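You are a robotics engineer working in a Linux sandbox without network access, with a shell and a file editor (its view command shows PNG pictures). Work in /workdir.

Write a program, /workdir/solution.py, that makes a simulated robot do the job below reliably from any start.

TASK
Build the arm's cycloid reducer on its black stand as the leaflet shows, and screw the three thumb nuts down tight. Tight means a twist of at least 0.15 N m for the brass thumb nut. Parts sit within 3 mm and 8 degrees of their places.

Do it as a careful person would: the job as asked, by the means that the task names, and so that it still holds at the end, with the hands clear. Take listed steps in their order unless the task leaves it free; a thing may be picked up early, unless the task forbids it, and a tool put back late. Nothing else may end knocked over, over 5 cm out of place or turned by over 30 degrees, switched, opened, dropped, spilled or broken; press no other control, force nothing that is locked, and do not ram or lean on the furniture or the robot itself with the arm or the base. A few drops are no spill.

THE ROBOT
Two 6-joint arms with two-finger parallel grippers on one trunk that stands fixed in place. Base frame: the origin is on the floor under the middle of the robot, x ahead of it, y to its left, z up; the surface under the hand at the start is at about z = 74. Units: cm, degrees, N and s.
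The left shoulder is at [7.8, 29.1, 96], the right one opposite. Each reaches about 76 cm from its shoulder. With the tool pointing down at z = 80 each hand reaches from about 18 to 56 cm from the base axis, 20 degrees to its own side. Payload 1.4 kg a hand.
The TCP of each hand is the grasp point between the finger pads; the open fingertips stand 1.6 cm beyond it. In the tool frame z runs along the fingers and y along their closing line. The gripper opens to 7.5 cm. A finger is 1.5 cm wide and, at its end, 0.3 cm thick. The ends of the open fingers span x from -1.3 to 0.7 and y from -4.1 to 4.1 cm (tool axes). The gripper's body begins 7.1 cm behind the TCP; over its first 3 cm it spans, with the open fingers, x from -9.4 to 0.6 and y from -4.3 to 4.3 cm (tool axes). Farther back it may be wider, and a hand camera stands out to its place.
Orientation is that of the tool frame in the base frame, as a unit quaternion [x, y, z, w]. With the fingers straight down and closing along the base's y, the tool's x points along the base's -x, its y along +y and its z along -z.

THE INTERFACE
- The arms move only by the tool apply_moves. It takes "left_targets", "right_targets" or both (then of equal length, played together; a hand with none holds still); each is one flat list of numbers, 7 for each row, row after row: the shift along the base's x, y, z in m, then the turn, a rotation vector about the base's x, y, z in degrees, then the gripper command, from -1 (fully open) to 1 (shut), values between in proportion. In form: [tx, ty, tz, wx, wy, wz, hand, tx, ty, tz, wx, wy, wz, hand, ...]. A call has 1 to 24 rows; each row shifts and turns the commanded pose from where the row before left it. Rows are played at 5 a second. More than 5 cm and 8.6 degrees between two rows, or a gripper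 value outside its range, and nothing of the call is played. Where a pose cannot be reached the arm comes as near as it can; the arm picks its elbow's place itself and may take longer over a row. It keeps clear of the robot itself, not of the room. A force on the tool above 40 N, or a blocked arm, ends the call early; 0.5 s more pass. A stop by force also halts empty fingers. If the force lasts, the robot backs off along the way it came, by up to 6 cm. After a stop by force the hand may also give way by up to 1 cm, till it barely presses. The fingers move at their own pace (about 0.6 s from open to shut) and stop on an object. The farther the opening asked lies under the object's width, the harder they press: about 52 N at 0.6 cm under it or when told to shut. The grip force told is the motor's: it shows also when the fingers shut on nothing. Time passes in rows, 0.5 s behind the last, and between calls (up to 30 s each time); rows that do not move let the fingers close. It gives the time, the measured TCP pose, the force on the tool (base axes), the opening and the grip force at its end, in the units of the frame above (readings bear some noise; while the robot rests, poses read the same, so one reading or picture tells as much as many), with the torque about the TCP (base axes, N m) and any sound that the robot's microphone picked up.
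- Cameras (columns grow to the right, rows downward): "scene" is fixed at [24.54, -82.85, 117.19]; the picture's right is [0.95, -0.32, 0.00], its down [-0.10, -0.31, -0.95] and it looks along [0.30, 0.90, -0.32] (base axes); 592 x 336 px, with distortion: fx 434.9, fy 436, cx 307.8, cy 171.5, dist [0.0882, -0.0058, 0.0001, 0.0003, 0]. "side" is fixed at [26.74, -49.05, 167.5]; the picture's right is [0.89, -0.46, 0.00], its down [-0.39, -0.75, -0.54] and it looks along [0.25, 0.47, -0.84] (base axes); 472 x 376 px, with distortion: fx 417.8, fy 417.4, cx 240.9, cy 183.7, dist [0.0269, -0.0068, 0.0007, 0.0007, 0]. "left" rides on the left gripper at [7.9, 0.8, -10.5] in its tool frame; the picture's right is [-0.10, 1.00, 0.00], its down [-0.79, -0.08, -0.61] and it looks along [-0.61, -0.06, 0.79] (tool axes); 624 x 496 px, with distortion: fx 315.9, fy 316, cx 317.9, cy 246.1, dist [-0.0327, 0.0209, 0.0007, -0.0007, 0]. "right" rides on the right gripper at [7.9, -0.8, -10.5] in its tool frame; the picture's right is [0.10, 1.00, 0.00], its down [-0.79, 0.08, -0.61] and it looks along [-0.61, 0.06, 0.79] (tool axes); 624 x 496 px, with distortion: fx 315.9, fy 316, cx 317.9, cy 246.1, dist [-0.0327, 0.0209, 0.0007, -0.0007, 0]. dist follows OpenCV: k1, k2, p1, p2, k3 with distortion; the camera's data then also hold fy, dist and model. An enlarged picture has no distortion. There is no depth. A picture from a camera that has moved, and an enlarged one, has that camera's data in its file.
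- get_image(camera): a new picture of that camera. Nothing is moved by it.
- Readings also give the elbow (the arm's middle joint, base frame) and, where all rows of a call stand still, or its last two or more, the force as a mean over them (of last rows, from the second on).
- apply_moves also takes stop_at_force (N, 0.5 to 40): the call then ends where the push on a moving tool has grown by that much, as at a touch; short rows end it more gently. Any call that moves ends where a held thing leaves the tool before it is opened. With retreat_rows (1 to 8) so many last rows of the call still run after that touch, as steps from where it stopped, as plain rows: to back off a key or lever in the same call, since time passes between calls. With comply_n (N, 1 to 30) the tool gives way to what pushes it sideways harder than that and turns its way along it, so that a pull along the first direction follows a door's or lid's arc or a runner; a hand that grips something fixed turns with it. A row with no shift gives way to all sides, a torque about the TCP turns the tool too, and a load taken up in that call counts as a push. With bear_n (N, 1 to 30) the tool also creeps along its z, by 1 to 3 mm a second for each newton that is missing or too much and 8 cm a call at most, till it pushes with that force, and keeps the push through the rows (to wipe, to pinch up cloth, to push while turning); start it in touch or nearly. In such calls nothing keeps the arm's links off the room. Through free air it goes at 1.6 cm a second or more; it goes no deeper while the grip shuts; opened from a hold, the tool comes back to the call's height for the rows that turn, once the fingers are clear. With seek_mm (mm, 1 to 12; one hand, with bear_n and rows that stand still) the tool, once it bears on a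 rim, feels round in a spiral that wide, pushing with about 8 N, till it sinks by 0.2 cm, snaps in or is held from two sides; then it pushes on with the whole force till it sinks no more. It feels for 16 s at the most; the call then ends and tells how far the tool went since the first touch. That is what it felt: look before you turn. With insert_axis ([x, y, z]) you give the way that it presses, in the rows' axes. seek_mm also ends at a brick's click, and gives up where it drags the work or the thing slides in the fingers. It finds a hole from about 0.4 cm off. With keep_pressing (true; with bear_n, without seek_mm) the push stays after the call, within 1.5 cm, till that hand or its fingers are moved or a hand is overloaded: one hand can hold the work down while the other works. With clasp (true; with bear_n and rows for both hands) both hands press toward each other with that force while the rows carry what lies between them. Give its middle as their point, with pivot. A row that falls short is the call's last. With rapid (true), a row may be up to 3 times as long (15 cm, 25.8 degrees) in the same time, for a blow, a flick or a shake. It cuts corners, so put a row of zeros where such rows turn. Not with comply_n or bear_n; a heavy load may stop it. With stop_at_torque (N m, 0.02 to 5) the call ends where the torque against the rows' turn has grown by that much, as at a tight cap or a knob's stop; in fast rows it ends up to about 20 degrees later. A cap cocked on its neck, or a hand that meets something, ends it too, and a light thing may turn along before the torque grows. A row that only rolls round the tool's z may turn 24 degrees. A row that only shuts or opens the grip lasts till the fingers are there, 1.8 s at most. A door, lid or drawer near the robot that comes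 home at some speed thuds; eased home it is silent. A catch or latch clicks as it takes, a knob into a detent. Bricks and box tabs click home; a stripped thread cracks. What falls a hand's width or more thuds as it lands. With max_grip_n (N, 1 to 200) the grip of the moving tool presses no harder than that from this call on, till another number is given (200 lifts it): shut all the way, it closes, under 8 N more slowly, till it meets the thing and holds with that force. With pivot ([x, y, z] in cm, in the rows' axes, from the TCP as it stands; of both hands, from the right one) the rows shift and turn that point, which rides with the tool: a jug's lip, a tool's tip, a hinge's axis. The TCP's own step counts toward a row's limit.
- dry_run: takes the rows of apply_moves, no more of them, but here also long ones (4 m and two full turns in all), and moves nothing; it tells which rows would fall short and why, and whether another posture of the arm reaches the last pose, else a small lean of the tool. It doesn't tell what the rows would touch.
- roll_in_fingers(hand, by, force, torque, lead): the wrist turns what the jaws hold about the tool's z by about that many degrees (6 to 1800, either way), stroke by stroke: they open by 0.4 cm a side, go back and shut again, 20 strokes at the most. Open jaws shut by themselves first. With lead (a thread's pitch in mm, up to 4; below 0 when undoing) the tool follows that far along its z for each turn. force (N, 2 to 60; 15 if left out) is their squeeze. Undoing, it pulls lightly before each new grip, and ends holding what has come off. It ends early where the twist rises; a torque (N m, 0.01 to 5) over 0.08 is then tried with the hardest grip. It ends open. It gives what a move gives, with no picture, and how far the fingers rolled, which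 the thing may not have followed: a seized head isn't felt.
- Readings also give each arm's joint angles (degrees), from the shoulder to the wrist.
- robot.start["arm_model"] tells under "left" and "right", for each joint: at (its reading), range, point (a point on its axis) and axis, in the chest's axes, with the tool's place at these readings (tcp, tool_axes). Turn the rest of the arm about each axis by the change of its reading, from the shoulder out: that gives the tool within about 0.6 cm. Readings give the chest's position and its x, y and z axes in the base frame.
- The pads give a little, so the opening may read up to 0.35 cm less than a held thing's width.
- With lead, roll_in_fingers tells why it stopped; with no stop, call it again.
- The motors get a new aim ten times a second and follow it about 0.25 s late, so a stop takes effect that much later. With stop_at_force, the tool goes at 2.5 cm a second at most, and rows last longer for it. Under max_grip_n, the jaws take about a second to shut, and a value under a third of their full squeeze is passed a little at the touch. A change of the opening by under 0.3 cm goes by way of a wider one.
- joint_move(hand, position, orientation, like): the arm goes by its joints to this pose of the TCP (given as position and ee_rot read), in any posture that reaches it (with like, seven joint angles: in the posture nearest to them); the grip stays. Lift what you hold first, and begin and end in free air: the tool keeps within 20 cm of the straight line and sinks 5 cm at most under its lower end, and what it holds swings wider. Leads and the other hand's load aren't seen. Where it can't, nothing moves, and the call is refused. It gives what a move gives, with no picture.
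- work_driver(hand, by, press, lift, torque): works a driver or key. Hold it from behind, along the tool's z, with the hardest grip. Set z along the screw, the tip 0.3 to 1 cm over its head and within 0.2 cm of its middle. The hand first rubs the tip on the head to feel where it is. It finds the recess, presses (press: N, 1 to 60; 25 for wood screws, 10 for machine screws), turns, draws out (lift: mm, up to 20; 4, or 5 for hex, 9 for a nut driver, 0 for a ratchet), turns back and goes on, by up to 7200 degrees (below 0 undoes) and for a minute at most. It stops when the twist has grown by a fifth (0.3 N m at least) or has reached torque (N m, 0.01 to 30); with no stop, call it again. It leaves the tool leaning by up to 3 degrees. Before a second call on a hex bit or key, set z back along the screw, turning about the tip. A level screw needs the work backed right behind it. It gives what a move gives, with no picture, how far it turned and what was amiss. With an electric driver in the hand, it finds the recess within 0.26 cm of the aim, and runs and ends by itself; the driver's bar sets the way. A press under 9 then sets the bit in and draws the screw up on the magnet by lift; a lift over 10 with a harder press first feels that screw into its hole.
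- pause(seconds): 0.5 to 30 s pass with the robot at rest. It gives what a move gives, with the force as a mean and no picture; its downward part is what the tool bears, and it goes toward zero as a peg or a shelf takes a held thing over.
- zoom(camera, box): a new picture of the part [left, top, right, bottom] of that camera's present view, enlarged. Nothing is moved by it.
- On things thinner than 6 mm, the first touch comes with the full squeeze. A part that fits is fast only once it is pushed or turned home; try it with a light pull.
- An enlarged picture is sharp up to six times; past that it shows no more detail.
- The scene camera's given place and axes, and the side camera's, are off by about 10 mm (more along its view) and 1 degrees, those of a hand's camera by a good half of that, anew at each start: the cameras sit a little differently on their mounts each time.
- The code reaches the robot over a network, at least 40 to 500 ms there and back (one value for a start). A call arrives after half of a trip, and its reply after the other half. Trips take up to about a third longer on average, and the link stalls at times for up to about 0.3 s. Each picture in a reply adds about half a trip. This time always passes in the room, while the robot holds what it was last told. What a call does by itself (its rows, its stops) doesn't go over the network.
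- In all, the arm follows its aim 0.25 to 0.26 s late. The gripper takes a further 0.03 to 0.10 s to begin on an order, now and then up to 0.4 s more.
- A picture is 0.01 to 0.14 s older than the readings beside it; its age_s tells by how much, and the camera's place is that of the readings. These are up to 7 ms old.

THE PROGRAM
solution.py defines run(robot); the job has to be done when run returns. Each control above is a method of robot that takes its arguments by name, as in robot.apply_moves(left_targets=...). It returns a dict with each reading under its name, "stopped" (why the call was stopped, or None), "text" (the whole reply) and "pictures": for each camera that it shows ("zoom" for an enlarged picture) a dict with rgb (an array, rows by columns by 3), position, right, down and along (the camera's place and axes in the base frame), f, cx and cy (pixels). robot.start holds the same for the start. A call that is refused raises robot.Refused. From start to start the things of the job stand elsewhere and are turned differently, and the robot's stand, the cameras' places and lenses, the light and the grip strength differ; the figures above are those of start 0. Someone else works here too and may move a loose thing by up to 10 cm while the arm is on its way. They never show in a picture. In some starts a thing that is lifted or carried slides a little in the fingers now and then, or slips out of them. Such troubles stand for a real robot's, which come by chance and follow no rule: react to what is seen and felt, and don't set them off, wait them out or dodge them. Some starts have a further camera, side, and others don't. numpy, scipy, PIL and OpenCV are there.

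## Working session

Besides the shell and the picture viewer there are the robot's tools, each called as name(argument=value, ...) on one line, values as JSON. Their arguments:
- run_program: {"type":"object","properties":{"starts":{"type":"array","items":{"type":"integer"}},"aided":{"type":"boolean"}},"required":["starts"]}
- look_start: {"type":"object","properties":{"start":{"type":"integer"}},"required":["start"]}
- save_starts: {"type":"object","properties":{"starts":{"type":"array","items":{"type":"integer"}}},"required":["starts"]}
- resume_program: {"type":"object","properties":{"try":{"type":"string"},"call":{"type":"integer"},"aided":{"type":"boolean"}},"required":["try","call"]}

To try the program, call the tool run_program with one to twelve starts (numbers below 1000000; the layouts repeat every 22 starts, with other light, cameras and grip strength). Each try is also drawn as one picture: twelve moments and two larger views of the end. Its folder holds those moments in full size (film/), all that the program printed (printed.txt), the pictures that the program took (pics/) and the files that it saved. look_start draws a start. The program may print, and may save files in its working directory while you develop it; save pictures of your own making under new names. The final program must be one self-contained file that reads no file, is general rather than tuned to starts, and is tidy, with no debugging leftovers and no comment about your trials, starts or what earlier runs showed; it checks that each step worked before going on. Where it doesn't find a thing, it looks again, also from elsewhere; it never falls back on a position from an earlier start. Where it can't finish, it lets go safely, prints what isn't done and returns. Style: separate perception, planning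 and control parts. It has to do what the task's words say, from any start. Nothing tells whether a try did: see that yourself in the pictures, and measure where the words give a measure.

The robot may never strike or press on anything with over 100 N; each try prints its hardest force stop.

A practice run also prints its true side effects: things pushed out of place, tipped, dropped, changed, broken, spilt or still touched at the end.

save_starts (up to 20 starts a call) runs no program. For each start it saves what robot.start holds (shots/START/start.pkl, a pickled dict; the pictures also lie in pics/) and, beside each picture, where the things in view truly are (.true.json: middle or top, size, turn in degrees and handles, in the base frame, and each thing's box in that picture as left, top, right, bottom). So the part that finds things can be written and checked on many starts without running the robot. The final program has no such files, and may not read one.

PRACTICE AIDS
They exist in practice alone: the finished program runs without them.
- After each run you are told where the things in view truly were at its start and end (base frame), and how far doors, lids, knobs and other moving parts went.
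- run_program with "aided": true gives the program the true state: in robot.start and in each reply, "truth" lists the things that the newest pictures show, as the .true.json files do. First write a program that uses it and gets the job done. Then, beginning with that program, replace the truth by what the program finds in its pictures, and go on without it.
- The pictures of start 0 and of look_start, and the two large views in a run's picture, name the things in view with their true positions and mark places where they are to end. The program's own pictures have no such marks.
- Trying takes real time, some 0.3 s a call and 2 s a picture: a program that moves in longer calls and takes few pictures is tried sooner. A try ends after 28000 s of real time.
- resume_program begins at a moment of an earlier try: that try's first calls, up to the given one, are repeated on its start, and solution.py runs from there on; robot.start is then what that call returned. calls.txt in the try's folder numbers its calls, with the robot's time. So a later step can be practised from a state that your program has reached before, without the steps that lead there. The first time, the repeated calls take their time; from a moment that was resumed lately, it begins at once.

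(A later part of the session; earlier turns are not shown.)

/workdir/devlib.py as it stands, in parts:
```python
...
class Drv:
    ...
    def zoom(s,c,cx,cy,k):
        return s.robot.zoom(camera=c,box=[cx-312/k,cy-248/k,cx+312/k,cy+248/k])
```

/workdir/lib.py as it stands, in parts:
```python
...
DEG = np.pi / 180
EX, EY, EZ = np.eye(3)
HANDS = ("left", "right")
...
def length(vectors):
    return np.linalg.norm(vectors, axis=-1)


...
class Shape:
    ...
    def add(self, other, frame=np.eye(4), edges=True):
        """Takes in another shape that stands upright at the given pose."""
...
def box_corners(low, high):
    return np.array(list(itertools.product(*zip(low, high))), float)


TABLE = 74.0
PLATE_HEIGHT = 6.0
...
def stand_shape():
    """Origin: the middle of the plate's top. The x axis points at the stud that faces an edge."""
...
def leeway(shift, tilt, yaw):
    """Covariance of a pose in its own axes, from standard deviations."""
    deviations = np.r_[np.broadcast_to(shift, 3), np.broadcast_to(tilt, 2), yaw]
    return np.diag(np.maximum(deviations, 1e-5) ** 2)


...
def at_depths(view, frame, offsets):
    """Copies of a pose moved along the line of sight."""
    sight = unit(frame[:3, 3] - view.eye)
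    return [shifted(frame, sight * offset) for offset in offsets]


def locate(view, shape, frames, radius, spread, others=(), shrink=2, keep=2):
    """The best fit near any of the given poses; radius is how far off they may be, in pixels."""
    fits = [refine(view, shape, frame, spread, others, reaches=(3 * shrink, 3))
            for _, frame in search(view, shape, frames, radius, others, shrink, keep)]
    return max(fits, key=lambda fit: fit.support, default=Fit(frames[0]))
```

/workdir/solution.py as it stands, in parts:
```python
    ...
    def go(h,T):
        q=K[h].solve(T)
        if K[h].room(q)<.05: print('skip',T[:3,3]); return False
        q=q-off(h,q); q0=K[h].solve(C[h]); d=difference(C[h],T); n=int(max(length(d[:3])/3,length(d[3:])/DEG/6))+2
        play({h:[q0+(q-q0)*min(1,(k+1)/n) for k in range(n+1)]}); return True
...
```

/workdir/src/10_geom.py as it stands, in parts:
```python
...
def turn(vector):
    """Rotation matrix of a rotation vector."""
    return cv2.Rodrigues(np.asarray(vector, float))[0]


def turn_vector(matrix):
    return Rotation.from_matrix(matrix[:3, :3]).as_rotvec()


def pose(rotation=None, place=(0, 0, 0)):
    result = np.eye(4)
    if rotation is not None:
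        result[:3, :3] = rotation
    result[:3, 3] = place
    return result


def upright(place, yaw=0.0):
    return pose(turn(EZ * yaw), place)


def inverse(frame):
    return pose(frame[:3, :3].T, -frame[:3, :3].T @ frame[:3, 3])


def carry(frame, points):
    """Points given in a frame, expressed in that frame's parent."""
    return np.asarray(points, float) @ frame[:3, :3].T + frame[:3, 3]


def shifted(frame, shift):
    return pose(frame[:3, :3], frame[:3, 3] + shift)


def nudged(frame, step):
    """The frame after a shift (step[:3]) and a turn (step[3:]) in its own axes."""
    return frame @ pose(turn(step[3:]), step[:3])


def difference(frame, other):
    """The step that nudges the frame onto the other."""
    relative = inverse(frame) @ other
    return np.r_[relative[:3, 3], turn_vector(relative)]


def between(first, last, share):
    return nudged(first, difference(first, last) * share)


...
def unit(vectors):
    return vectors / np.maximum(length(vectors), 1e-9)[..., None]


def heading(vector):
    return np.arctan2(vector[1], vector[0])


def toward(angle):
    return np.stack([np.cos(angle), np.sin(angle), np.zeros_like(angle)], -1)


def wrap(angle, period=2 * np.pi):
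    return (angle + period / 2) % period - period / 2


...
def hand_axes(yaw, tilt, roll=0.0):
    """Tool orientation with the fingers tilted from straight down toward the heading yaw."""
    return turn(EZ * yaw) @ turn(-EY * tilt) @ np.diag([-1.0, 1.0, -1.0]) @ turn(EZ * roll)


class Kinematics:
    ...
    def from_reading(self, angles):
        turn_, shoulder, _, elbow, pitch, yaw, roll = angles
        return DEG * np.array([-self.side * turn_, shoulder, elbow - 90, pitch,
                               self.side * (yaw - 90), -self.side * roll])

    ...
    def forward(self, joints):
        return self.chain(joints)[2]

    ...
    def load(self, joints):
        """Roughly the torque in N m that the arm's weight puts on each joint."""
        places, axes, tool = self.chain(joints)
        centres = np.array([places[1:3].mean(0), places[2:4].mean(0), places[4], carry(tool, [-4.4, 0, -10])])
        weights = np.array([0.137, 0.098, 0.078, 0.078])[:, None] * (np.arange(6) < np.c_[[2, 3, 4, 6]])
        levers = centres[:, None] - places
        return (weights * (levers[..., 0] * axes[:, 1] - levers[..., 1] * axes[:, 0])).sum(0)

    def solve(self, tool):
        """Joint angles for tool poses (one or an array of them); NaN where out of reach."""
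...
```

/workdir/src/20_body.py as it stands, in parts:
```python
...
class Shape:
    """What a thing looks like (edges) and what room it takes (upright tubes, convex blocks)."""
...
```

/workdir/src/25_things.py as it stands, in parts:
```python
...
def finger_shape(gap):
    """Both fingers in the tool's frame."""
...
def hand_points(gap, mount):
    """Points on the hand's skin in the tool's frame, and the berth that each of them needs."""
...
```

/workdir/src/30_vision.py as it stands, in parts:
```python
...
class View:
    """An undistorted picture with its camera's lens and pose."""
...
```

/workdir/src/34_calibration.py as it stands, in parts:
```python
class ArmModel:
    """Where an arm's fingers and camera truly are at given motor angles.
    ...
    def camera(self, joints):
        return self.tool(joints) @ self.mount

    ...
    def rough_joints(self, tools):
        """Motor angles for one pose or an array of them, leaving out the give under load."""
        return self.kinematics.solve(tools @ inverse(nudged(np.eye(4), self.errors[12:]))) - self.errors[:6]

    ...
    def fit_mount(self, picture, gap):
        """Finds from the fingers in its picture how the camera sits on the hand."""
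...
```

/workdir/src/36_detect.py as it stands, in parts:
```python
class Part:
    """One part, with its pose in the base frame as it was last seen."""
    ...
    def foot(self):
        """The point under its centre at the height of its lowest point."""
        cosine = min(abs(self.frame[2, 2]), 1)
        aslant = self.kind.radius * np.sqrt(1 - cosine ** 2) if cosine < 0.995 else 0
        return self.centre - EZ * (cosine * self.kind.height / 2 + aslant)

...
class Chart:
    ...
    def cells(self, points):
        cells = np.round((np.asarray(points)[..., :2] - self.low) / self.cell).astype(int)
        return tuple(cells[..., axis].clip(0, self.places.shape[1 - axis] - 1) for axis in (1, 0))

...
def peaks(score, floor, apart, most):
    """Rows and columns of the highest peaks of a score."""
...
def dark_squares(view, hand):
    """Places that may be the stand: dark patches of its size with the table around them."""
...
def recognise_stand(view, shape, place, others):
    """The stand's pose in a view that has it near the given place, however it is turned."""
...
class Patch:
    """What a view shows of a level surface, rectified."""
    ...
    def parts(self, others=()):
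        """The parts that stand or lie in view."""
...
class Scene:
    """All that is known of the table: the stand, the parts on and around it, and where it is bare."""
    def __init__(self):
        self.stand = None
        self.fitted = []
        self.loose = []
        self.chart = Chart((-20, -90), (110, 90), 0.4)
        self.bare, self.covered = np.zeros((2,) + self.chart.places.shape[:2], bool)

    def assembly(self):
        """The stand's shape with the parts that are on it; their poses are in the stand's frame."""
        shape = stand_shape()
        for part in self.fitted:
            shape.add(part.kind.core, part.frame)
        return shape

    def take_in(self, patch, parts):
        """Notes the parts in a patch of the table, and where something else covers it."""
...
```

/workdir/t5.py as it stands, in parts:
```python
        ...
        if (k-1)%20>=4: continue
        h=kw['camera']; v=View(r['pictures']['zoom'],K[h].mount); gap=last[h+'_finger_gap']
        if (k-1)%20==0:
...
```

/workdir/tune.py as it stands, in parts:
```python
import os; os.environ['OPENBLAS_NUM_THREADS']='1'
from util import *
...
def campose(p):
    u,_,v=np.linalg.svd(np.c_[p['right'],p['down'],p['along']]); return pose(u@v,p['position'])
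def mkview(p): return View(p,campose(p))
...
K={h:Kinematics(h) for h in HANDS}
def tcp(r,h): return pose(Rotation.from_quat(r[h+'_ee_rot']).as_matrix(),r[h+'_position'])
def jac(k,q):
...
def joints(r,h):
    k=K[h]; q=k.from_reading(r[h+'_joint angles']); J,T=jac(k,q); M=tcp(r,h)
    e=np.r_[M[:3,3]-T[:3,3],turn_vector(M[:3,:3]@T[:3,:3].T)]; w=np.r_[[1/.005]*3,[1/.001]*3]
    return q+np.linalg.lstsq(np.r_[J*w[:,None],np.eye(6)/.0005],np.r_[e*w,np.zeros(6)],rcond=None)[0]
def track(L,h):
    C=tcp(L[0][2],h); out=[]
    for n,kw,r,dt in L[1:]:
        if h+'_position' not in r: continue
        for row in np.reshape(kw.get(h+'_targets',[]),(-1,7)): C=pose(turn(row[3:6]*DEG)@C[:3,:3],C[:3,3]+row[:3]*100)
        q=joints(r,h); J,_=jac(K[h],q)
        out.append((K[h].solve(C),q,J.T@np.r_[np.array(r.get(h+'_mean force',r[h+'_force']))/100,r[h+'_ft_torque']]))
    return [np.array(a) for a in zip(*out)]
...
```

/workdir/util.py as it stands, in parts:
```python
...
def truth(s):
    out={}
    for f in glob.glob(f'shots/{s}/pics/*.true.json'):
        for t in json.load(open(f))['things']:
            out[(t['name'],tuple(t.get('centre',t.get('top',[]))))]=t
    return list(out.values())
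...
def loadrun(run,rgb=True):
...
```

View /workdir/start0/pics/000_side.png

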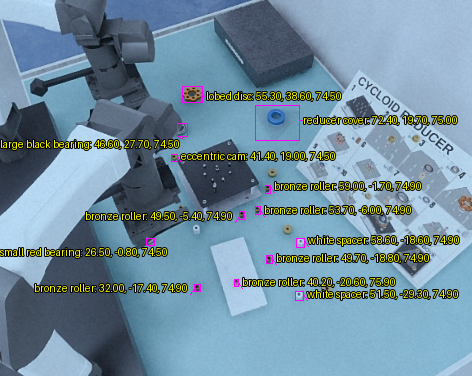

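View /workdir/start0/pics/000_scene.png

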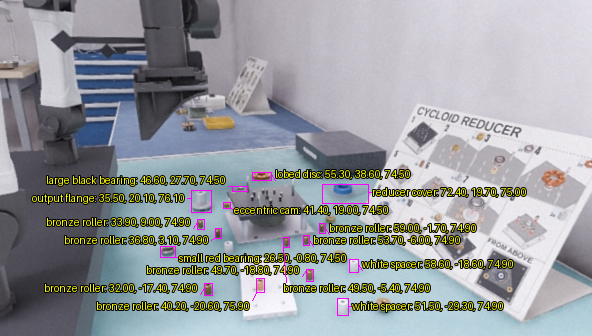

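```bash
cd /workdir; cat > build.sh <<'E'
#!/bin/bash
# lib.py = all sources with development hooks; "final" writes solution.py without them
cd /workdir; cat src/*.py hooks.py > lib.py
if [ "$1" = final ]; then cat src/*.py | grep -v '#dev$' > solution.py; fi
E
cat > hooks.py <<'E'


# ---- development hooks
import os as _os, time as _time, pickle as _pickle
np.set_printoptions(precision=3, suppress=True, linewidth=200)
DEV = {"log": None, "robot": None, "views": 0, "t0": _time.time()}
def _fmt(v):
    if isinstance(v, (float, np.floating)): return "%.3f" % v
    if isinstance(v, (list, tuple)): return "[" + " ".join(map(_fmt, v)) + "]"
    if isinstance(v, np.ndarray): return "(" + " ".join(("%.3f" % x).rstrip("0").rstrip(".") for x in v.ravel()) + ")"
    return str(v)
def note(*values):
    r = DEV["robot"]
    line = ("c%d p%d t%d " % (r.n, r.pics, r.time) if r else "") + " ".join(map(_fmt, values))
    print(line, file=DEV["log"], flush=True)
def keep(view, label, *items):
    """items: (name, frame)"""
    if DEV["log"]:
        with open("fits.pkl", "ab") as f:
            _pickle.dump((DEV["robot"].pics, label, view.focus, view.centre, view.camera, items), f)
def checkpoint(job):
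    if DEV["log"]:
        with open("state_%d.pkl" % DEV["robot"].n, "wb") as f:
            _pickle.dump(DEV["freeze"](job), f)
        note("checkpoint")
E
./build.sh; cat > t10.py <<'E'
from tune import *
for run in ('009_start0','010_start0','011_start0','011_start22'):
    L=loadrun(run,False)
    for h in HANDS:
        c,q,t=track(L,h); e=c-q; ok=np.isfinite(e).all(1); e=e[ok]; t=t[ok]
        F=[np.polyfit(e[:,j],t[:,j],1) for j in range(6)]
        print(run,h,len(e),'k',np.array(F)[:,0].round(1),'off',np.array(F)[:,1].round(2),'res',np.array([np.std(t[:,j]-np.polyval(F[j],e[:,j])) for j in range(6)]).round(2),'mean e',(e.mean(0)/DEG).round(2))
print(L[5][2]['text'])
for s in range(22):
    for t in truth(s):
        if 'roller' in t['name'] and t['centre'][2]<74.8: print(s,t['centre'],t.get('turn'),[round(float(length(np.array(t['centre'][:2])-K[h].base[:2])),1) for h in HANDS])
print(t)
E
python t10.py; ls runs/011_start22 runs/011_start22/pics | head -30; head -5 runs/011_start22/calls.txt
```

```text
009_start0 left 122 k [ -31.2    4.3 -138.2  -60.9   -6.1   -6.4] off [ 0.    0.1   0.03 -0.06  0.02 -0.  ] res [0.23 0.52 0.81 0.67 0.09 0.03] mean e [-0.06 -0.01 -0.04 -0.12  0.13 -0.06]
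009_start0 right 122 k [ -20.     1.5 -162.8  -76.7   -3.1   -5.4] off [ 0.02  0.12  0.4  -0.01 -0.    0.01] res [0.22 0.56 0.88 0.76 0.08 0.04] mean e [ 0.05 -0.09  0.07 -0.11  0.02  0.01]
010_start0 left 101 k [-32.1  23.7 -74.7 -31.7  -7.5  -7. ] off [-0.07 -0.06  0.36  0.27 -0.05 -0.01] res [0.23 0.59 0.89 0.79 0.1  0.04] mean e [ 0.16  0.47 -0.19 -0.45  0.37  0.18]
010_start0 right 101 k [ -21.    51.1 -105.3  -35.2  -11.7   -7.9] off [-0.04 -0.08  0.53  0.35 -0.03  0.  ] res [0.24 0.62 1.1  1.   0.08 0.04] mean e [ 0.23  0.33 -0.09 -0.35  0.23  0.18]
011_start0 left 111 k [ 30.  -22.9 -29.1 -36.6  -1.   -1.9] off [0.02 0.27 0.48 0.25 0.   0.01] res [0.23 0.41 0.75 0.54 0.09 0.03] mean e [-0.03 -0.07 -0.06 -0.11  0.09 -0.09]
011_start0 right 111 k [  10.7  -23.4   42.  -105.6   -4.6    0.1] off [-0.    0.13  0.24 -0.07 -0.    0.01] res [0.22 0.49 0.95 0.6  0.08 0.04] mean e [ 0.08 -0.07  0.07 -0.15 -0.01 -0.03]
011_start22 left 35 k [ 0.4  4.  -6.   2.8 -0.8 -3.1] off [-0.05 -0.15 -0.3  -0.06  0.03 -0.02] res [0.28 0.59 1.34 0.96 0.1  0.05] mean e [-1.07  3.43 -0.75 -0.94  1.74 -0.51]
011_start22 right 35 k [ 177.6 -103.2 -162.1  -32.5 -192.5   50.9] off [-0.84  1.33 -0.    0.02  0.82 -0.47] res [0.15 0.17 0.17 0.11 0.08 0.03] mean e [ 0.25  0.74 -0.02 -0.08  0.25  0.52]
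5.95 times; it has an f, cx and cy of its own
4 [38.1, -29.2, 74.6] None [67.3, 32.1]
6 [35.7, -18.1, 74.6] None [56.5, 32.0]
8 [47.1, -19.7, 74.6] None [64.5, 42.4]
13 [44.5, 22.9, 74.6] None [39.1, 65.4]
14 [48.4, 5.5, 74.6] None [49.0, 55.3]
15 [43.6, 16.4, 74.6] None [40.0, 59.7]
16 [46.9, -4.7, 74.6] None [53.6, 48.1]
20 [58.9, 1.0, 74.6] None [60.3, 61.3]
{'name': 'white spacer', 'centre': [69.2, -24.9, 74.9], 'size': [1.6, 1.6, 1.9], 'yaw': -11.0, 'tilt': 0, 'foot_top_z': [74.0, 75.9]}
runs/011_start22:
calls.txt
film
film.png
log.pkl
names.pkl
pics
printed.txt
solution.py

runs/011_start22/pics:
000_left.json
000_left.png
000_right.json
000_right.png
000_scene.json
000_scene.png
000_side.json
000_side.png
002_zoom.json
002_zoom.png
006_zoom.json
006_zoom.png
008_zoom.json
008_zoom.png
011_zoom.json
011_zoom.png
013_zoom.json
013_zoom.png
015_zoom.json
1 2.1 s apply_moves
2 2.5 s zoom
3 5.7 s apply_moves
4 7.7 s apply_moves
5 8.0 s zoom
```

```bash
cd /workdir; cat > src/40_plan.py <<'E'
# ======================================================================================
# Planning
# ======================================================================================

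TILTS = np.arange(-32, 65, 4) * DEG
YAWS = np.arange(42) * 2 * np.pi / 42 - np.pi / 2
HAND_AXES = np.array([[hand_axes(yaw, tilt) for yaw in YAWS] for tilt in TILTS])
PINCH = np.array([0, 0, 1.0])
WIDEST = 7.5


class Seat:
    """A place on the stand for a part of one kind; heights are those of the part's underside.

    entries: the heights at which the part meets something that it has to slip over. release: the
    height at which the fingers let go. slack: how far off its place it may be as it enters.
    """

    def __init__(self, kind, place, yaw, entries, slack, release=None):
        self.kind, self.frame, self.entries, self.slack = kind, upright(place, yaw), entries, slack
        self.height = self.frame[2, 3]
        self.release = self.height if release is None else release

    def at(self, height):
        return shifted(self.frame, EZ * (height - self.height))


def assembly_order(shaft_yaw):
    """The seats in the leaflet's order; the shaft's flat sets how the cam, disc and flange are turned."""
    eccentric, disc_yaw = ECCENTRICITY * toward(shaft_yaw), np.pi - shaft_yaw / 7
    pins = sorted(PINS, key=lambda pin: -abs(pin @ eccentric))
    return [Seat(CAM, eccentric, shaft_yaw, (SPIGOT_TOP, SHAFT_TOP), 0.05),
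            Seat(SMALL_BEARING, eccentric, 0, (CAM.height,), 0.05),
            Seat(DISC, eccentric, disc_yaw, (SMALL_BEARING.height,), 0.06, release=0.4),
            *(Seat(ROLLER, pin, 0, (PIN_TOP,), 0.08, release=0.55) for pin in pins),
            Seat(FLANGE, 0.265 * EZ, disc_yaw, (1.565, DISC.height), 0.08),
            Seat(LARGE_BEARING, 1.4 * EZ, 0, (4.565,), 0.09, release=1.6),
            *(Seat(SPACER, stud, 0, (STUD_TOP,), 0.08) for stud in STUDS),
            Seat(COVER, SPACER.height * EZ, 0, (STUD_TOP,), 0.09),
            *(Seat(NUT, stud + 2.7 * EZ, 0, (STUD_TOP,), 0.06) for stud in STUDS)]


class Obstacles:
    """What the hand has to keep off: upright boxes with rounded corners, on a map of the ground's height."""

    def __init__(self, scene, without=None):
        self.chart, self.ground = scene.chart, scene.ground
        boxes = [(4.2, 0, 0, 11.3, 42.2, 1, 86.1), (6, 30, 0, 0, 0, 6, 100), (6, -30, 0, 0, 0, 6, 100)]
        shape = Shape()
        if scene.stand is not None:
            shape.add(scene.assembly(), scene.stand, edges=False)
            boxes += [(*scene.stand[:2, 3], heading(scene.stand[:, 0]), half, half, 0.5, top)
                      for half, top in ((7.4, TABLE + PLATE_HEIGHT), (8.6, TABLE + 1))]
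        for part in scene.loose:
            if part is not without and part.lying:
                boxes.append((*part.foot[:2], part.yaw, part.kind.height / 2 - 0.3, part.kind.radius - 0.3, 0.3,
                              part.foot[2] + 2 * part.kind.radius))
            elif part is not without:
                shape.add(part.kind.shape, upright(part.foot, part.yaw), edges=False)
        columns = np.unique(shape.tubes[:, [0, 1, 3, 5]], axis=0)
        self.boxes = np.array(boxes + [(x, y, 0, 0, 0, radius, top) for x, y, radius, top in columns])

    def _near(self, points, reach):
        """For each box, the points within reach of it, how far beside it they are and how far above."""
        low, high = points.min(0) - reach, points.max(0) + reach
        for x, y, yaw, half_x, half_y, radius, top in self.boxes:
            size = np.hypot(half_x, half_y) + radius
            if top > low[2] and low[0] - size < x < high[0] + size and low[1] - size < y < high[1] + size:
                index = np.nonzero(points[:, 2] < top + reach)[0]
                local = np.abs((points[index, :2] - (x, y)) @ turn(EZ * yaw)[:2, :2]) - (half_x, half_y)
                yield index, length(np.maximum(local, 0)) - radius, points[index, 2] - top

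    def clearance(self, points):
        flat = points.reshape(-1, 3)
        free = flat[:, 2] - self.ground[self.chart.cells(flat)]
        for index, beside, above in self._near(flat, 2):
            free[index] = np.minimum(free[index], np.maximum(beside, above))
        return free.reshape(points.shape[:-1])

    def lift(self, points, margin):
        """How far each point has to rise to pass over everything by the margin."""
        flat = points.reshape(-1, 3)
        free = flat[:, 2] - self.ground[self.chart.cells(flat)]
        for index, beside, above in self._near(flat, margin):
            free[index] = np.minimum(free[index], np.where(beside < margin, above, np.inf))
        return np.maximum(margin - free, 0).reshape(points.shape[:-1])


def poses_of(axes, places):
    tools = np.zeros(axes.shape[:-2] + (4, 4))
    tools[..., :3, :3], tools[..., :3, 3], tools[..., 3, 3] = axes, places, 1
    return tools


def swept(tools, points):
    """Points of the tool's frame at each of several poses."""
    return points @ np.swapaxes(tools[..., :3, :3], -1, -2) + tools[..., None, :3, 3]


def grasps(part):
    """The tool poses, by tilt and yaw, that pinch a part where it is."""
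    axes = turn(EZ * part.yaw) @ HAND_AXES
    lowest_tip = (axes[..., 2, :] @ (FINGERTIP - PINCH).T).min(-1, keepdims=True)
    pinch = part.foot + EZ * ((0.2 if part.lying else part.kind.grip_height) - lowest_tip)
    if part.lying:
        pinch -= 0.25 * part.kind.height * np.sign(TILTS)[:, None, None] * toward(part.yaw + YAWS)
    return poses_of(axes, pinch - axes @ PINCH)


def opening_for(kind):
    return min(kind.width + 1.6, WIDEST)


def posture_costs(model, tools, obstacles, gap, watched=PINCH):
    """How awkward each tool pose is, with the camera watching a point of the tool's frame."""
    joints = model.rough_joints(tools)
    room = model.kinematics.room(joints)
    costs, usable = np.full(room.shape, np.inf), room > 3 * DEG
    if usable.any():
        points, berths = hand_points(gap, model.mount)
        shortfall = (berths - obstacles.clearance(swept(tools[usable], points))).max(-1)
        sight_line = np.linspace(watched, model.mount[:3, 3], 24)[2:]
        blocked = obstacles.clearance(swept(tools[usable], sight_line)).min(-1) < 0.3
        costs[usable] = (40 * shortfall.clip(0) + 2 * blocked + 3 * (1 - room[usable] / (22 * DEG)).clip(0) ** 2
                         + ((joints[usable][:, 4:] / (60 * DEG, 80 * DEG)) ** 2).sum(1))
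    return costs


def grasp_costs(model, part, obstacles, gap):
    costs = posture_costs(model, grasps(part), obstacles, gap) + ((TILTS[:, None] - 14 * DEG) / (35 * DEG)) ** 2
    if part.lying:
        askew = np.abs(wrap(YAWS, np.pi))
        costs += np.where(askew < 25 * DEG, (askew / (8 * DEG)) ** 2, np.inf)
    elif part.kind is DISC:
        costs[:, np.arange(len(YAWS)) % 3 > 0] = np.inf
    return costs


def seat_costs(model, scene, seat, obstacles):
    part = Part(seat.kind, scene.stand @ seat.at(seat.release))
    steep = ((TILTS[:, None] - 26 * DEG).clip(0) / (9 * DEG)) ** 2 + ((TILTS[:, None] - 4 * DEG).clip(None, 0) / (9 * DEG)) ** 2
    return grasp_costs(model, part, obstacles, seat.kind.width + 0.7) + steep


def carry_costs(first, last, fold):
    """Costs of taking a part with one grasp and leaving it with another, by its turn, the tilt and the first yaw."""
    count = len(YAWS)
    period = count // (fold or count)
    last = np.tile(last.reshape(len(last), -1, period).min(1), count // period)
    return np.array([first + np.roll(last, -turns, 1) for turns in range(period)])


class Carry:
    """One carry of a part: to its seat, or to a pose of the tool over a spot where it is set down."""

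    def __init__(self, cost, part, hand=None, grasp=None, spot=None):
        self.cost, self.part, self.hand, self.grasp, self.spot = cost, part, hand, grasp, spot


def free_spots(scene, obstacles, kind, bases, count=3):
    """Bare places on the table, handy to arms that stand at the given bases."""
    places = scene.chart.places
    level = np.dstack([places, np.full(places.shape[:2], TABLE + 0.5)])
    free = scene.bare.copy()
    free[free] = obstacles.clearance(level[free]) > 0.2
    room = cv2.distanceTransform(free.astype(np.uint8), cv2.DIST_L2, 5) * scene.chart.cell - kind.radius
    score = 100 + 2 * np.minimum(room, 4.5) - sum(((length(places - base[:2]) - 42) / 7) ** 2 for base in bases)
    return [np.r_[places[cell], TABLE] for cell in peaks(score * (room > 1.5), 1, 4 / scene.chart.cell, count)]


def plan_carry(models, scene, parts, seat):
    """The best next carry that brings one of the parts to the seat or closer to it."""
    everything = Obstacles(scene)
    placing = {hand: seat_costs(model, scene, seat, everything) for hand, model in models.items()}
    options, picking = [Carry(np.inf, parts[0])], {}
    for part, (hand, model) in itertools.product(parts, models.items()):
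        picking[part, hand] = grasp_costs(model, part, Obstacles(scene, part), opening_for(part.kind))
        if not part.lying:
            costs = carry_costs(picking[part, hand], placing[hand], part.kind.fold)[0]
            options.append(Carry(costs.min(), part, hand, grasps(part)[np.unravel_index(costs.argmin(), costs.shape)]))
    detour = 3.0
    part = min(picking, key=lambda key: picking[key].min() + 5 * key[0].lying)[0]
    least = min(picking[part, hand].min() for hand in models) + min(costs.min() for costs in placing.values())
    if min(option.cost for option in options) > least + detour:
        for hands in itertools.product(models, repeat=2):
            if picking[part, hands[0]].min() + placing[hands[1]].min() + detour < min(o.cost for o in options):
                options += relays(models, scene, part, hands, picking[part, hands[0]] + detour, placing[hands[1]])
    note("plan", seat.kind.name, [(o.hand, o.cost, o.spot is not None) for o in sorted(options, key=lambda o: o.cost)[:3]], [(h, c.min()) for h, c in placing.items()])  #dev
    return min(options, key=lambda option: option.cost)


def relays(models, scene, part, hands, picking, placing):
    """Carries by the first hand to spots from which the second can take the part to its seat.

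    A part that lies on its side is stood up on the way by tilting the hand.
    """
    kind, obstacles = part.kind, Obstacles(scene, part)
    for spot in free_spots(scene, obstacles, kind, [models[hand].kinematics.base for hand in hands]):
        standing = Part(kind, upright(spot))
        tools = grasps(standing)
        leaving, taking = (posture_costs(models[hand], tools, obstacles, opening_for(kind)) for hand in hands)
        onward = carry_costs(placing, taking, kind.fold).min((1, 2), keepdims=True)
        for tipping in (-21, -20, 20, 21) if part.lying else (0,):
            tilts = np.arange(len(TILTS)) + tipping
            tipped = np.where(((tilts >= 0) & (tilts < len(TILTS)))[:, None], np.roll(leaving, -tipping, 0), np.inf)
            costs = carry_costs(picking, tipped, kind.fold) + onward - 0.5 * (abs(tipping) == 21)
            if np.isfinite(costs.min()):
                turns, tilt, yaw = np.unravel_index(costs.argmin(), costs.shape)
                yaws = (yaw + np.arange(turns, len(YAWS), len(costs))) % len(YAWS)
                axes = tools[tilt + tipping, yaws[tipped[tilt, yaws].argmin()], :3, :3]
                yield Carry(costs.min(), part, hands[0], grasps(part)[tilt, yaw], pose(axes, spot))


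def best_turn(model, scene, seat, held):
    """Of the turns about its axis that leave a held part fit for its seat, the one that suits the arm."""
    count = seat.kind.fold or 60
    turns = np.array([upright((0, 0, 0), yaw) for yaw in np.arange(count) * 2 * np.pi / count])
    costs = sum(posture_costs(model, scene.stand @ seat.at(height) @ turns @ inverse(held), Obstacles(scene),
                              seat.kind.width + 0.7) for height in (seat.release, seat.entries[0] + 1.5))
    note("best turn", costs.min() / 2)  #dev
    return turns[costs.argmin()] if np.isfinite(costs.min()) else None


def viewpoint(model, obstacles, target, distance, tilt=5 * DEG, swing=0.0, roll=0.0):
    """Cost and tool pose of a view of the target over the fingers, as near to the wish as the arm allows."""
    ray = unit(np.array([0, (105 - LENS[1][1]) / LENS[0], 1]))
    watched = carry(model.mount, distance * ray)
    tilts, swings = np.arange(-20, 56, 5) * DEG, np.arange(-60, 61, 15) * DEG
    bearing = heading(target - model.kinematics.base)
    axes = np.array([[hand_axes(bearing + s, t, roll) for s in swings] for t in tilts])
    tools = poses_of(axes, target - axes @ watched)
    costs = posture_costs(model, tools, obstacles, WIDEST, watched)
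    costs += ((tilts[:, None] - tilt) / (12 * DEG)) ** 2 + ((swings - swing) / (25 * DEG)) ** 2
    costs += 3 * obstacles.lift(swept(tools, hand_points(WIDEST, model.mount)[0]), 2).max(-1)
    return costs.min(), tools[np.unravel_index(costs.argmin(), costs.shape)]


def route(model, obstacles, start, goal, points):
    """Legs of joint angles (up, across, down) that take points of the tool's frame over all obstacles."""
    path = np.linspace(start, goal, int(np.abs(goal - start).max() / (3 * DEG)) + 2)
    tools = np.array([model.tool(joints) for joints in path])
    lifts = obstacles.lift(swept(tools, points), 1.8).max(1).clip(0, 20)
    lifts = np.minimum(np.maximum.accumulate(np.r_[lifts[1:], 0].clip(lifts)),
                       np.maximum.accumulate(np.r_[0, lifts[:-1]].clip(lifts)[::-1])[::-1])
    raised = np.array([model.joints(shifted(tool, EZ * lift)) for tool, lift in zip(tools, lifts)])
    if model.kinematics.room(raised).min() < DEG:
        offsets = tools[:, :3, 3] - model.kinematics.base
        span = np.hypot(length(offsets[:, :2]) - 2, offsets[:, 2])
        angles = np.arcsin(((offsets[:, 2] + 1.3 * lifts) / span).clip(-1, 1)) - np.arcsin(offsets[:, 2] / span)
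        raised = path - np.outer(angles, np.eye(6)[1])
    return [raised[:1]] * int(lifts[0] > 0.3) + [raised[1:]] + [path[-1:]] * int(lifts[-1] > 0)


def paced(kinematics, waypoints, pace):
    """Joint angles row by row along the waypoints, starting and ending gently."""
    tools = [kinematics.forward(joints) for joints in waypoints]
    steps = np.array([difference(*pair) for pair in zip(tools, tools[1:])])
    rows = np.max([length(steps[:, :3]) / 4, length(steps[:, 3:]) / (6.5 * DEG),
                   np.abs(np.diff(waypoints, axis=0)).max(1) / (10 * DEG)], 0) / pace + 1e-6
    count = int(np.ceil(rows.sum() + 1.2))
    speeds = np.minimum(0.4 * np.minimum(np.arange(count) + 1, count - np.arange(count)) ** 2, 1)
    progress = np.cumsum(speeds) / speeds.sum() * rows.sum()
    return np.array([np.interp(progress, np.r_[0, np.cumsum(rows)], column) for column in np.transpose(waypoints)]).T


E
cat > src/50_arm.py <<'E'
# ======================================================================================
# Control
# ======================================================================================

class Setback(Exception):
    """A step did not work; another attempt may."""


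class Arm:
    """Moves one arm. Its joints are soft and stick, so each command leads the joint by its friction."""

    FRICTION = DEG * np.array([0.28, 0.85, 0.6, 0.53, 0.44, 0.38])
    STIFFNESS = 100 * np.array([80, 80, 80, 20, 10, 10])
    WRIST = np.array([0, 0, 0, 1, 1, 0])

    def __init__(self, robot, hand):
        self.robot, self.hand = robot, hand
        self.model = ArmModel(hand)
        self.kinematics = self.model.kinematics
        self.aim = self._read(robot.start)
        self.opening = WIDEST
        self.sag = np.zeros(6)
        self.load = None
        self.told_mounts = []

    @property
    def tool(self):
        return self.model.tool(self.joints)

    @property
    def fingers(self):
        return finger_shape(max(self.gap, self.load.kind.width) if self.load else self.gap), self.tool

    def _read(self, reply):
        told = pose(Rotation.from_quat(reply[self.hand + "_ee_rot"]).as_matrix(), reply[self.hand + "_position"])
        self._match(self.kinematics.from_reading(reply[self.hand + "_joint angles"]), told, 0.0005)
        self.gap = reply[self.hand + "_finger_gap"]
        self.force = np.array(reply.get(self.hand + "_mean force", reply[self.hand + "_force"]))
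        self.torque = np.array(reply[self.hand + "_ft_torque"])
        return told

    def _match(self, joints, told, doubt):
        """Sharpens coarse joint angles by the tool's pose as the robot tells it."""
        tool = self.kinematics.forward(joints)
        weights = np.repeat([200, 1000], 3)
        miss = weights * np.r_[told[:3, 3] - tool[:3, 3], turn_vector(told @ inverse(tool))]
        jacobian = weights[:, None] * self.kinematics.jacobian(joints, tool[:3, 3])
        self.joints = joints + np.linalg.solve(jacobian.T @ jacobian + np.eye(6) / doubt ** 2, jacobian.T @ miss)

    def _rows(self, commands, openings):
        """The robot's rows for a list of joint commands, rounded as it rounds them."""
        rows = []
        for joints, opening in zip(commands, openings):
            goal = self.kinematics.forward(np.clip(joints + self.sag, *self.kinematics.limits.T))
            shift, spin = goal[:3, 3] - self.aim[:3, 3], turn_vector(goal @ inverse(self.aim)) / DEG
            count = int(max(length(shift) / 4.95, length(spin) / 8.5)) + 1
            shift, spin = (shift / count).round(2), (spin / count).round(2)
            self.aim = pose(turn(spin * count * DEG) @ self.aim[:3, :3], self.aim[:3, 3] + shift * count)
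            rows += [[*shift / 100, *spin, np.clip(1 - 2 * opening / WIDEST, -1, 1)]] * count
        return np.array(rows)

    def play(self, commands, openings=None, **options):
        openings = np.broadcast_to(self.opening if openings is None else openings, len(commands))
        if not np.isfinite(commands).all():
            raise Setback("a pose is out of reach")
        rows = self._rows(commands, openings)
        for chunk in np.array_split(rows, -(-len(rows) // 24)):
            reply = self.robot.apply_moves(**{self.hand + "_targets": chunk.ravel().tolist()}, **options)
            self.opening = (1 - chunk[-1, 6]) * WIDEST / 2
            told = self._read(reply)
            if any("reach" in key for key in reply): note("REACH", reply["text"])  #dev
            if reply["stopped"]:
                note("STOPPED", reply["stopped"])  #dev
                self.hold_at(told)
                raise Setback(reply["stopped"])

    def hold_at(self, told):
        """Commands a pose outright, since a stop leaves it unknown how far the rows got."""
        self.aim = told
        try:
            self._read(self.robot.joint_move(hand=self.hand, position=told[:3, 3].tolist(),
                                             orientation=Rotation.from_matrix(told[:3, :3]).as_quat().tolist()))
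        except self.robot.Refused:
            note("REFUSED joint_move")  #dev
            pass

    def led(self, path):
        """The commands under which the joints follow a path in spite of their friction."""
        lead, commands = np.zeros(6), []
        for before, after in zip([self.joints, *path], path):
            lead = np.clip(lead + (after - before) / (0.06 * DEG), -1, 1)
            commands.append(after + lead * self.FRICTION)
        return np.array(commands)

    def glide(self, legs, opening=None, pace=1.0):
        """Follows legs of joint angles; the fingers take the new opening once they are on their way."""
        if not all(np.isfinite(leg).all() for leg in legs):
            raise Setback("a pose is out of reach")
        path, ends = [self.joints], []
        for leg in legs:
            path += list(paced(self.kinematics, np.vstack([path[-1], leg]), pace))
            ends.append(len(path) - 1)
        openings = np.full(len(path), self.opening if opening is None else opening)
        openings[:ends[0] + 1 if len(legs) > 1 else 0] = self.opening
        self.play(self.led(path[1:] + path[-1:]), openings)
        miss = path[-1] - self.joints
        note("  glide", self.hand, len(path), "miss", miss / DEG, self.tool[:3, 3] - self.model.tool(path[-1])[:3, 3], "F", self.force)  #dev
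        return miss

    def move(self, tool, pace=0.5):
        """Goes straight to a pose nearby."""
        start = self.tool
        self.glide([np.array([self.model.joints(between(start, tool, share)) for share in (0.25, 0.5, 0.75, 1)])],
                   pace=pace)

    def travel(self, obstacles, tool, opening=None):
        """Goes over the obstacles to a pose in free air, and learns from it how the joints sag."""
        goal = self.model.joints(tool)
        if self.kinematics.room(goal) < 0:
            raise Setback("a pose is out of reach")
        points = np.vstack([hand_points(gap, self.model.mount)[0] for gap in (self.gap, opening or self.gap)])
        if self.load:
            points = np.vstack([points, carry(self.load.frame, self.load.kind.shape.points[::3])])
        miss = self.glide(route(self.model, obstacles, self.joints, goal, points), opening)
        self.sag += 0.15 * miss.clip(-0.5 * DEG, 0.5 * DEG)

    def wiggle(self, point, shift):
        """Shifts a point of the hand level by a little with the wrist, which a fading shake frees of friction."""
        change = np.zeros(6)
        change[3:5] = np.linalg.solve(self.landing(point) @ self.model.jacobian(self.joints, point)[:3, 3:5], shift[:2])
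        shakes = np.r_[np.linspace(2, 0.8, 5) * (-1) ** np.arange(5), 0]
        goal = self.joints + change  #dev
        self.play(self.joints + change + np.outer(shakes, self.WRIST * self.FRICTION))
        note("  wiggle", change[3:5] / DEG, "miss", (goal - self.joints) / DEG)  #dev

    def landing(self, point):
        """The matrix that takes a point's offset from a target to where it lands when the shoulder sinks."""
        way = self.model.jacobian(self.joints, point)[:3, 1]
        return np.c_[np.eye(2), -way[:2] / way[2]]

    def sink(self, point, depth):
        """Lowers a point of the hand with the shoulder alone, so that the other joints stay put."""
        angle = -depth / self.model.jacobian(self.joints, point)[2, 1]
        angles = np.linspace(0.7 * self.FRICTION[1], 0.9 * self.FRICTION[1] + angle, 4)
        self.play(self.joints + np.outer(angles, np.eye(6)[1]))

    def strain(self, point, force):
        """How far the commands must lie beyond the joints for a point of the hand to press down."""
        return -force * self.model.jacobian(self.joints, point)[2] / self.STIFFNESS

    def grip(self, opening, **options):
        self.play([self.joints] * 3, opening, **options)

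    def picture(self, centre, zoom):
        """An enlarged part of the hand camera's view."""
        half = LENS[2] / (2 * np.clip(zoom, 1, 6))
        centre = np.clip(centre, half, LENS[2] - half)
        picture = self.robot.zoom(camera=self.hand, box=np.r_[centre - half, centre + half].tolist())["pictures"]["zoom"]
        axes = Rotation.from_matrix(np.c_[picture["right"], picture["down"], picture["along"]]).as_matrix()
        told, nominal = pose(axes, picture["position"]), self.kinematics.mount
        self.told_mounts.append(difference(self.kinematics.forward(self.joints) @ nominal, told))
        self._match(self.joints, told @ inverse(nudged(nominal, np.median(self.told_mounts, 0))), 0.003)
        return picture

    def look(self, points, margin=0.0):
        """A view that holds the points and a margin round them."""
        local = carry(inverse(self.model.camera(self.joints)), np.atleast_2d(points))
        pixels = np.vstack([(local[:, :2] + side * margin) / local[:, 2:] for side in (-1, 1)]) * LENS[0] + LENS[1]
        low, high = pixels.min(0).clip(0, LENS[2]), pixels.max(0).clip(0, LENS[2])
        picture = self.picture((low + high) / 2, (LENS[2] / np.maximum(high - low, 1)).min())
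        return View(picture, self.model.camera(self.joints))


E
python - <<'E'
import re
s=open('/workdir/src/36_detect.py').read()
s=s.replace("shape.add(part.kind.core, part.frame)","shape.add(part.kind.shape, part.frame)")
s=s.replace("""        self.bare, self.covered = np.zeros((2,) + self.chart.places.shape[:2], bool)
""","""        self.bare, self.covered = np.zeros((2,) + self.chart.places.shape[:2], bool)
        self.ground = np.full(self.bare.shape, TABLE)
""")
s=s.rstrip()+'''

    def map_ground(self):
        """Sets the ground's height: an island in the bare table is a tray, all else may be tall."""
        covered = cv2.morphologyEx((self.covered & ~self.bare).astype(np.uint8), cv2.MORPH_OPEN, np.ones((4, 4)))
        covered[self.chart.places[..., 0] < 22] = 0
        _, labels, sizes, _ = cv2.connectedComponentsWithStats(covered)
        island = sizes[labels, cv2.CC_STAT_AREA] * self.chart.cell ** 2 < 200
        tall = np.minimum(6 + 2 * cv2.distanceTransform(covered, cv2.DIST_L2, 3) * self.chart.cell, 25)
        self.ground = TABLE + covered * np.where(island, TRAY_HEIGHT, tall)


'''
open('/workdir/src/36_detect.py','w').write(s)
E
tail -c 200 src/34_calibration.py | cat -A | tail -4
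```

```text
en(sightings), result.fun[:6 * len(sightings)].reshape(-1, 6).std(0), [apply(result.x)[:3, 3]] + [m.errors / np.r_[[DEG] * 12, 1, 1, 1, [DEG] * 3] for m in models])  #dev$
    return apply(result.x)$
$
$
```

```bash
cd /workdir; cat > src/55_scout.py <<'E'
class Scout:
    """Takes the hand cameras to where they see the stand and the parts, and keeps the scene up to date."""

    CALIBRATION_VIEWS = ((24, 10, 0, 0), (20, 25, 45, 0), (34, 0, 45, 20), (22, 5, 15, -35), (36, 15, -15, 0),
                         (17, 30, 0, 0), (22, 5, -15, 35), (20, 25, -45, 0))  # distance, tilt, swing, roll

    def __init__(self, arms, scene):
        self.arms, self.scene = arms, scene
        self.working = set(HANDS)

    def park(self, hand):
        arm = self.arms[hand]
        bearing = arm.kinematics.side * 55 * DEG
        place = arm.kinematics.base + 32 * toward(bearing) + 3 * EZ
        arm.travel(Obstacles(self.scene), pose(hand_axes(bearing, 12 * DEG), place), WIDEST)
        self.working.discard(hand)

    def call(self, hand):
        """The arm of that side, once the other is out of its way."""
        for other in self.working - {hand}:
            self.park(other)
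        self.working.add(hand)
        return self.arms[hand]

    def face(self, target, distance, hands=HANDS, **wishes):
        """Turns the camera of the handiest arm on a target."""
        obstacles = Obstacles(self.scene)
        options = [(cost + 3 * (hand not in self.working) + 8 * (farther - 1), hand, tool)
                   for hand in hands for farther in (1, 1.25, 1.6)
                   for cost, tool in [viewpoint(self.arms[hand].model, obstacles, target, farther * distance, **wishes)]]
        _, hand, tool = min(options, key=lambda option: option[0])
        arm = self.call(hand)
        arm.travel(obstacles, tool)
        return arm

    def spot_stand(self, hand):
        """Searches the table for the stand; gives its pose as this arm's camera sees it."""
        arm, level = self.arms[hand], TABLE + PLATE_HEIGHT

        def places():
            if self.scene.stand is not None:
                yield self.scene.stand[:3, 3]
            for y in (5, 35, -25):
                target = np.array([50, y * arm.kinematics.side, level])
                view = self.face(target, 42, [hand], tilt=15 * DEG).look(target, 100)
                found = dark_squares(view, arm.fingers)
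                note("dark", found)  #dev
                yield from (place for _, place in found)

        for place in places():
            view = self.face(place, 32, [hand], tilt=10 * DEG).look(place, 13)
            fit = recognise_stand(view, stand_shape(), place, [arm.fingers])
            keep(view, "spot", ("stand", fit.frame))  #dev
            if fit.support > 0.42:
                return fit.frame
        raise Setback("the stand was not found")

    def calibrate(self):
        """Finds the stand, and learns from views of it how far the arms are from their readings."""
        sightings = []
        for hand in HANDS:
            arm = self.call(hand)
            frame, mounted = self.spot_stand(hand), False
            seen = inverse(arm.model.camera(arm.joints)) @ frame
            sightings.append((arm.model, arm.joints, seen))
            for index, (distance, *angles) in enumerate(self.CALIBRATION_VIEWS):
                mounted = mounted or arm.model.fit_mount(arm.picture(np.array([312, 270]), 1.6), arm.gap)
                if index in (0, 2):
                    frame = self.scene.stand = calibrate(sightings, frame)
                self.face(frame[:3, 3], distance, [hand], **dict(zip(("tilt", "swing", "roll"), DEG * np.array(angles))))
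                view = arm.look(carry(frame, box_corners((-7, -7, 0), (7, 7, 1))))
                fit = locate(view, stand_shape(), at_depths(view, frame, np.arange(-2, 2.1, 0.5)),
                             3 * view.focus / distance, leeway(1, 0.05, 0.05), [arm.fingers], shrink=3, keep=3)
                note("sighting", hand, fit.support, fit.count, difference(frame, fit.frame))  #dev
                keep(view, "sighting", ("stand", fit.frame))  #dev
                if fit.support > 0.42:
                    sightings.append((arm.model, arm.joints, inverse(view.camera) @ fit.frame))
            self.scene.stand = calibrate(sightings, frame)

    def scan(self, centre, distance=36, **wishes):
        """Notes the parts around a point of the table."""
        arm = self.face(centre, distance, **wishes)
        patch = Patch(arm.look(centre, 0.31 * distance), centre)
        parts = [part for part in patch.parts([arm.fingers])
                 if np.abs(carry(inverse(self.scene.stand), part.foot)[:2]).max() > 8.5]
        note("scan", centre, [(p.kind.name, p.foot, p.support, p.lying) for p in parts])  #dev
        keep(patch.view, "scan", ("centre", upright(centre)), *[(p.kind.name, p.frame) for p in parts])  #dev
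        self.scene.take_in(patch, parts)

    def survey(self):
        """Scans the table around the stand, from the side of the arm that is at work."""
        stand = self.scene.stand[:3, 3]
        field = upright(stand - PLATE_HEIGHT * EZ, heading(stand) * (abs(heading(stand)) > 25 * DEG))
        side = 1 if "left" in self.working else -1
        for index, across in enumerate(side * np.array([38, 19, 0, -19, -38])):
            for ahead in (-20, -2, 16)[::(-1) ** index]:
                self.scan(carry(field, [ahead, across, 0]))
        self.scene.map_ground()


E
cat > src/60_job.py <<'E'
class Job:
    def __init__(self, robot):
        self.arms = {hand: Arm(robot, hand) for hand in HANDS}
        self.scene = Scene()
        self.scout = Scout(self.arms, self.scene)
E
cat > devrun.py <<'E'
"""development driver: logging robot, checkpoints"""
import os; os.environ['OPENBLAS_NUM_THREADS']='1'
import sys, time, pickle, io, traceback, shutil, glob
import lib, numpy as np
class Rec:
    def __init__(s,robot,n=0):
        s._r=robot; s.start=robot.start; s.Refused=robot.Refused; s._f=open('log.pkl','wb'); s.n=n; s.pics=0; s.time=robot.start.get('time',0)
        s._log('start',{},robot.start,0)
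    def _log(s,name,kw,r,dt):
        r=dict(r); r['pictures']={c:{k:v for k,v in p.items() if k!='rgb'} for c,p in r.get('pictures',{}).items()}
        pickle.dump((name,kw,r,dt),s._f); s._f.flush()
    def __getattr__(s,name):
        f=getattr(s._r,name)
        def g(**kw):
            if s.__dict__.get('limit') and time.time()>s.limit: raise SystemExit('time limit')
            t=time.time()
            try: r=f(**kw)
            except s.Refused as e: lib.note('REFUSED',name,e); raise
            s.n+=1; s.time=r.get('time',s.time); s._log(name,kw,r,time.time()-t)
            if r.get('pictures'): s.pics+=1
            return r
        return g
class P(pickle.Pickler):
    def persistent_id(s,o):
        if isinstance(o,Rec): return 'robot'
        if isinstance(o,lib.Kind): return o.name
def freeze(job):
    b=io.BytesIO(); P(b).dump(job); return b.getvalue()
def thaw(path,robot=None):
    class U(pickle.Unpickler):
        def persistent_load(s,p): return robot if p=='robot' else {k.name:k for k in lib.KINDS}[p]
    return U(io.BytesIO(pickle.load(open(path,'rb')))).load()
def start_number(): return int(os.getcwd().split('start')[-1].split('_')[0])
def begin(robot,resume=None,limit=None):
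    """resume: (run folder prefix, call)"""
    robot=Rec(robot,resume[1] if resume else 0); robot.limit=limit and time.time()+limit
    lib.DEV.update(log=open('notes.txt','w'),robot=robot,freeze=freeze); shutil.copy('/workdir/lib.py','lib_used.txt')
    if resume: return thaw(glob.glob('/workdir/runs/%s*/state_%d.pkl'%resume)[0],robot)
    return lib.Job(robot)
def guarded(f):
    t=time.time()
    try: f()
    except BaseException as e:
        lib.note('EXC',traceback.format_exc()); print('EXC',repr(e)[:200])
    lib.note('real',time.time()-t,'cpu',time.process_time())
E
cat > solution.py <<'E'
import sys; sys.path.insert(0,'/workdir')
from devrun import *
from lib import *
def run(robot):
    job=begin(robot,limit=500)
    def f():
        job.scout.calibrate(); checkpoint(job)
        job.scout.survey(); job.arms['left'].grip(7.5); checkpoint(job)
    guarded(f)
E
./build.sh; cat > fake.py <<'E'
"""a robot without pictures, to shake out plain mistakes"""
from tune import *
import lib,time
class Fake:
    class Refused(Exception): pass
    def __init__(s,n=0):
        s.start=load(n); s.C={h:tcp(s.start,h) for h in HANDS}; s.rows=0; s.g={h:7.5 for h in HANDS}
    def reply(s):
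        r={'stopped':None}
        for h in HANDS:
            q=K[h].solve(s.C[h])/DEG; d=K[h].side
            r.update({h+'_position':s.C[h][:3,3],h+'_ee_rot':Rotation.from_matrix(s.C[h][:3,:3]).as_quat(),h+'_joint angles':[-d*q[0],q[1],0,q[2]+90,q[3],90+d*q[4],-d*q[5]],h+'_finger_gap':s.g[h],h+'_force':[0,0,0],h+'_ft_torque':[0,0,0]})
        return r
    def apply_moves(s,**kw):
        for h in HANDS:
            for row in np.reshape(kw.get(h+'_targets',[]),(-1,7)):
                s.C[h]=pose(turn(row[3:6]*DEG)@s.C[h][:3,:3],s.C[h][:3,3]+row[:3]*100); s.rows+=1; s.g[h]=3.75*(1-row[6])
        return s.reply()
    def zoom(s,camera,box):
        c=s.C[camera]@K[camera].mount; k=624/(box[2]-box[0])
        return {'pictures':{'zoom':dict(rgb=s.start['pictures']['left']['rgb'],f=316*k,cx=(318-box[0])*k,cy=(246-box[1])*k,position=c[:3,3],right=c[:3,0],down=c[:3,1],along=c[:3,2])}}
if __name__=='__main__':
    r=Fake(); job=Job(r)
    try: job.scout.calibrate()
    except Setback as e: print(e)
    job.scene.stand=upright((49.1,6,80)); t=time.time()
    job.scout.survey(); print(time.time()-t,r.rows)
E
python fake.py 2>&1 | cut -c1-170 | tail -30
```

```text
  glide left 7 miss (0.235 -0.862 0.483 -0.524 0.466 -0.406) (0.073 -0.253 -0.339) F (0 0 0)
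scan (47.1 44 74) [[bronze roller (45.745 51.032 72.579) 0.410 True]]
  glide left 6 miss (0.2 -0.766 0.365 0.635 -0.485 0.421) (0.395 0.025 -0.375) F (0 0 0)
scan (65.1 44 74) [[white spacer (75.347 45.259 73.833) 0.633 True] [bronze roller (63.959 50.6 73.916) 0.437 True]]
  glide left 7 miss (0.18 -0.685 0.304 -0.499 0.462 -0.392) (-0.141 -0.252 -0.465) F (0 0 0)
scan (65.1 25 74) [[bronze roller (66.462 31.885 73.16) 0.433 True]]
  glide left 7 miss (0.149 1.075 -0.907 0.616 -0.487 0.414) (-0.131 0.031 0.251) F (0 0 0)
scan (47.1 25 74) []
  glide left 7 miss (0.12 1.004 -0.85 0.551 0.47 -0.408) (-0.169 -0.111 -0.079) F (0 0 0)
scan (29.1 25 74) []
  glide left 8 miss (0.107 -0.785 0.452 0.467 -0.481 0.418) (0.329 -0.264 -0.169) F (0 0 0)
scan (29.1 6 74) []
  glide left 7 miss (-0.47 -0.696 0.358 -0.658 0.467 -0.406) (0.007 0.26 -0.322) F (0 0 0)
scan (47.1 6 74) []
  glide left 6 miss (-0.396 -0.646 0.342 -0.592 -0.479 0.415) (0.038 0.494 -0.455) F (0 0 0)
scan (65.1 6 74) [[bronze roller (67.916 12.288 73.681) 0.433 True]]
  glide left 18 miss (-0.334 1.159 -0.954 0.561 0.468 -0.406) (-0.184 -0.123 0.18) F (0 0 0)
  glide right 16 miss (-0.327 -0.799 0.716 0.433 0.51 -0.439) (0.358 0.287 -0.245) F (0 0 0)
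scan (65.1 -13 74) []
  glide right 6 miss (-0.266 1.002 -0.593 -0.679 -0.451 0.399) (-0.612 0.053 0.401) F (0 0 0)
scan (47.1 -13 74) []
  glide right 7 miss (-0.229 0.937 -0.539 0.468 0.497 -0.424) (-0.04 -0.05 0.121) F (0 0 0)
scan (29.1 -13 74) []
  glide right 9 miss (0.366 0.846 -0.438 -0.678 -0.459 0.401) (-0.493 0.032 0.051) F (0 0 0)
scan (29.1 -32 74) []
  glide right 7 miss (-0.257 -0.923 0.821 0.255 0.494 -0.434) (0.467 0.032 -0.199) F (0 0 0)
scan (47.1 -32 74) []
  glide right 7 miss (-0.216 -0.86 0.768 -0.649 -0.457 0.394) (-0.038 0.293 -0.395) F (0 0 0)
scan (65.1 -32 74) [[white spacer (74.722 -31.659 73.504) 0.607 True] [white spacer (72.794 -35.314 74.115) 0.466 True] [bronze roller (82.279 -46.128 73.865) 0.480 True]
24.350856065750122 215
```

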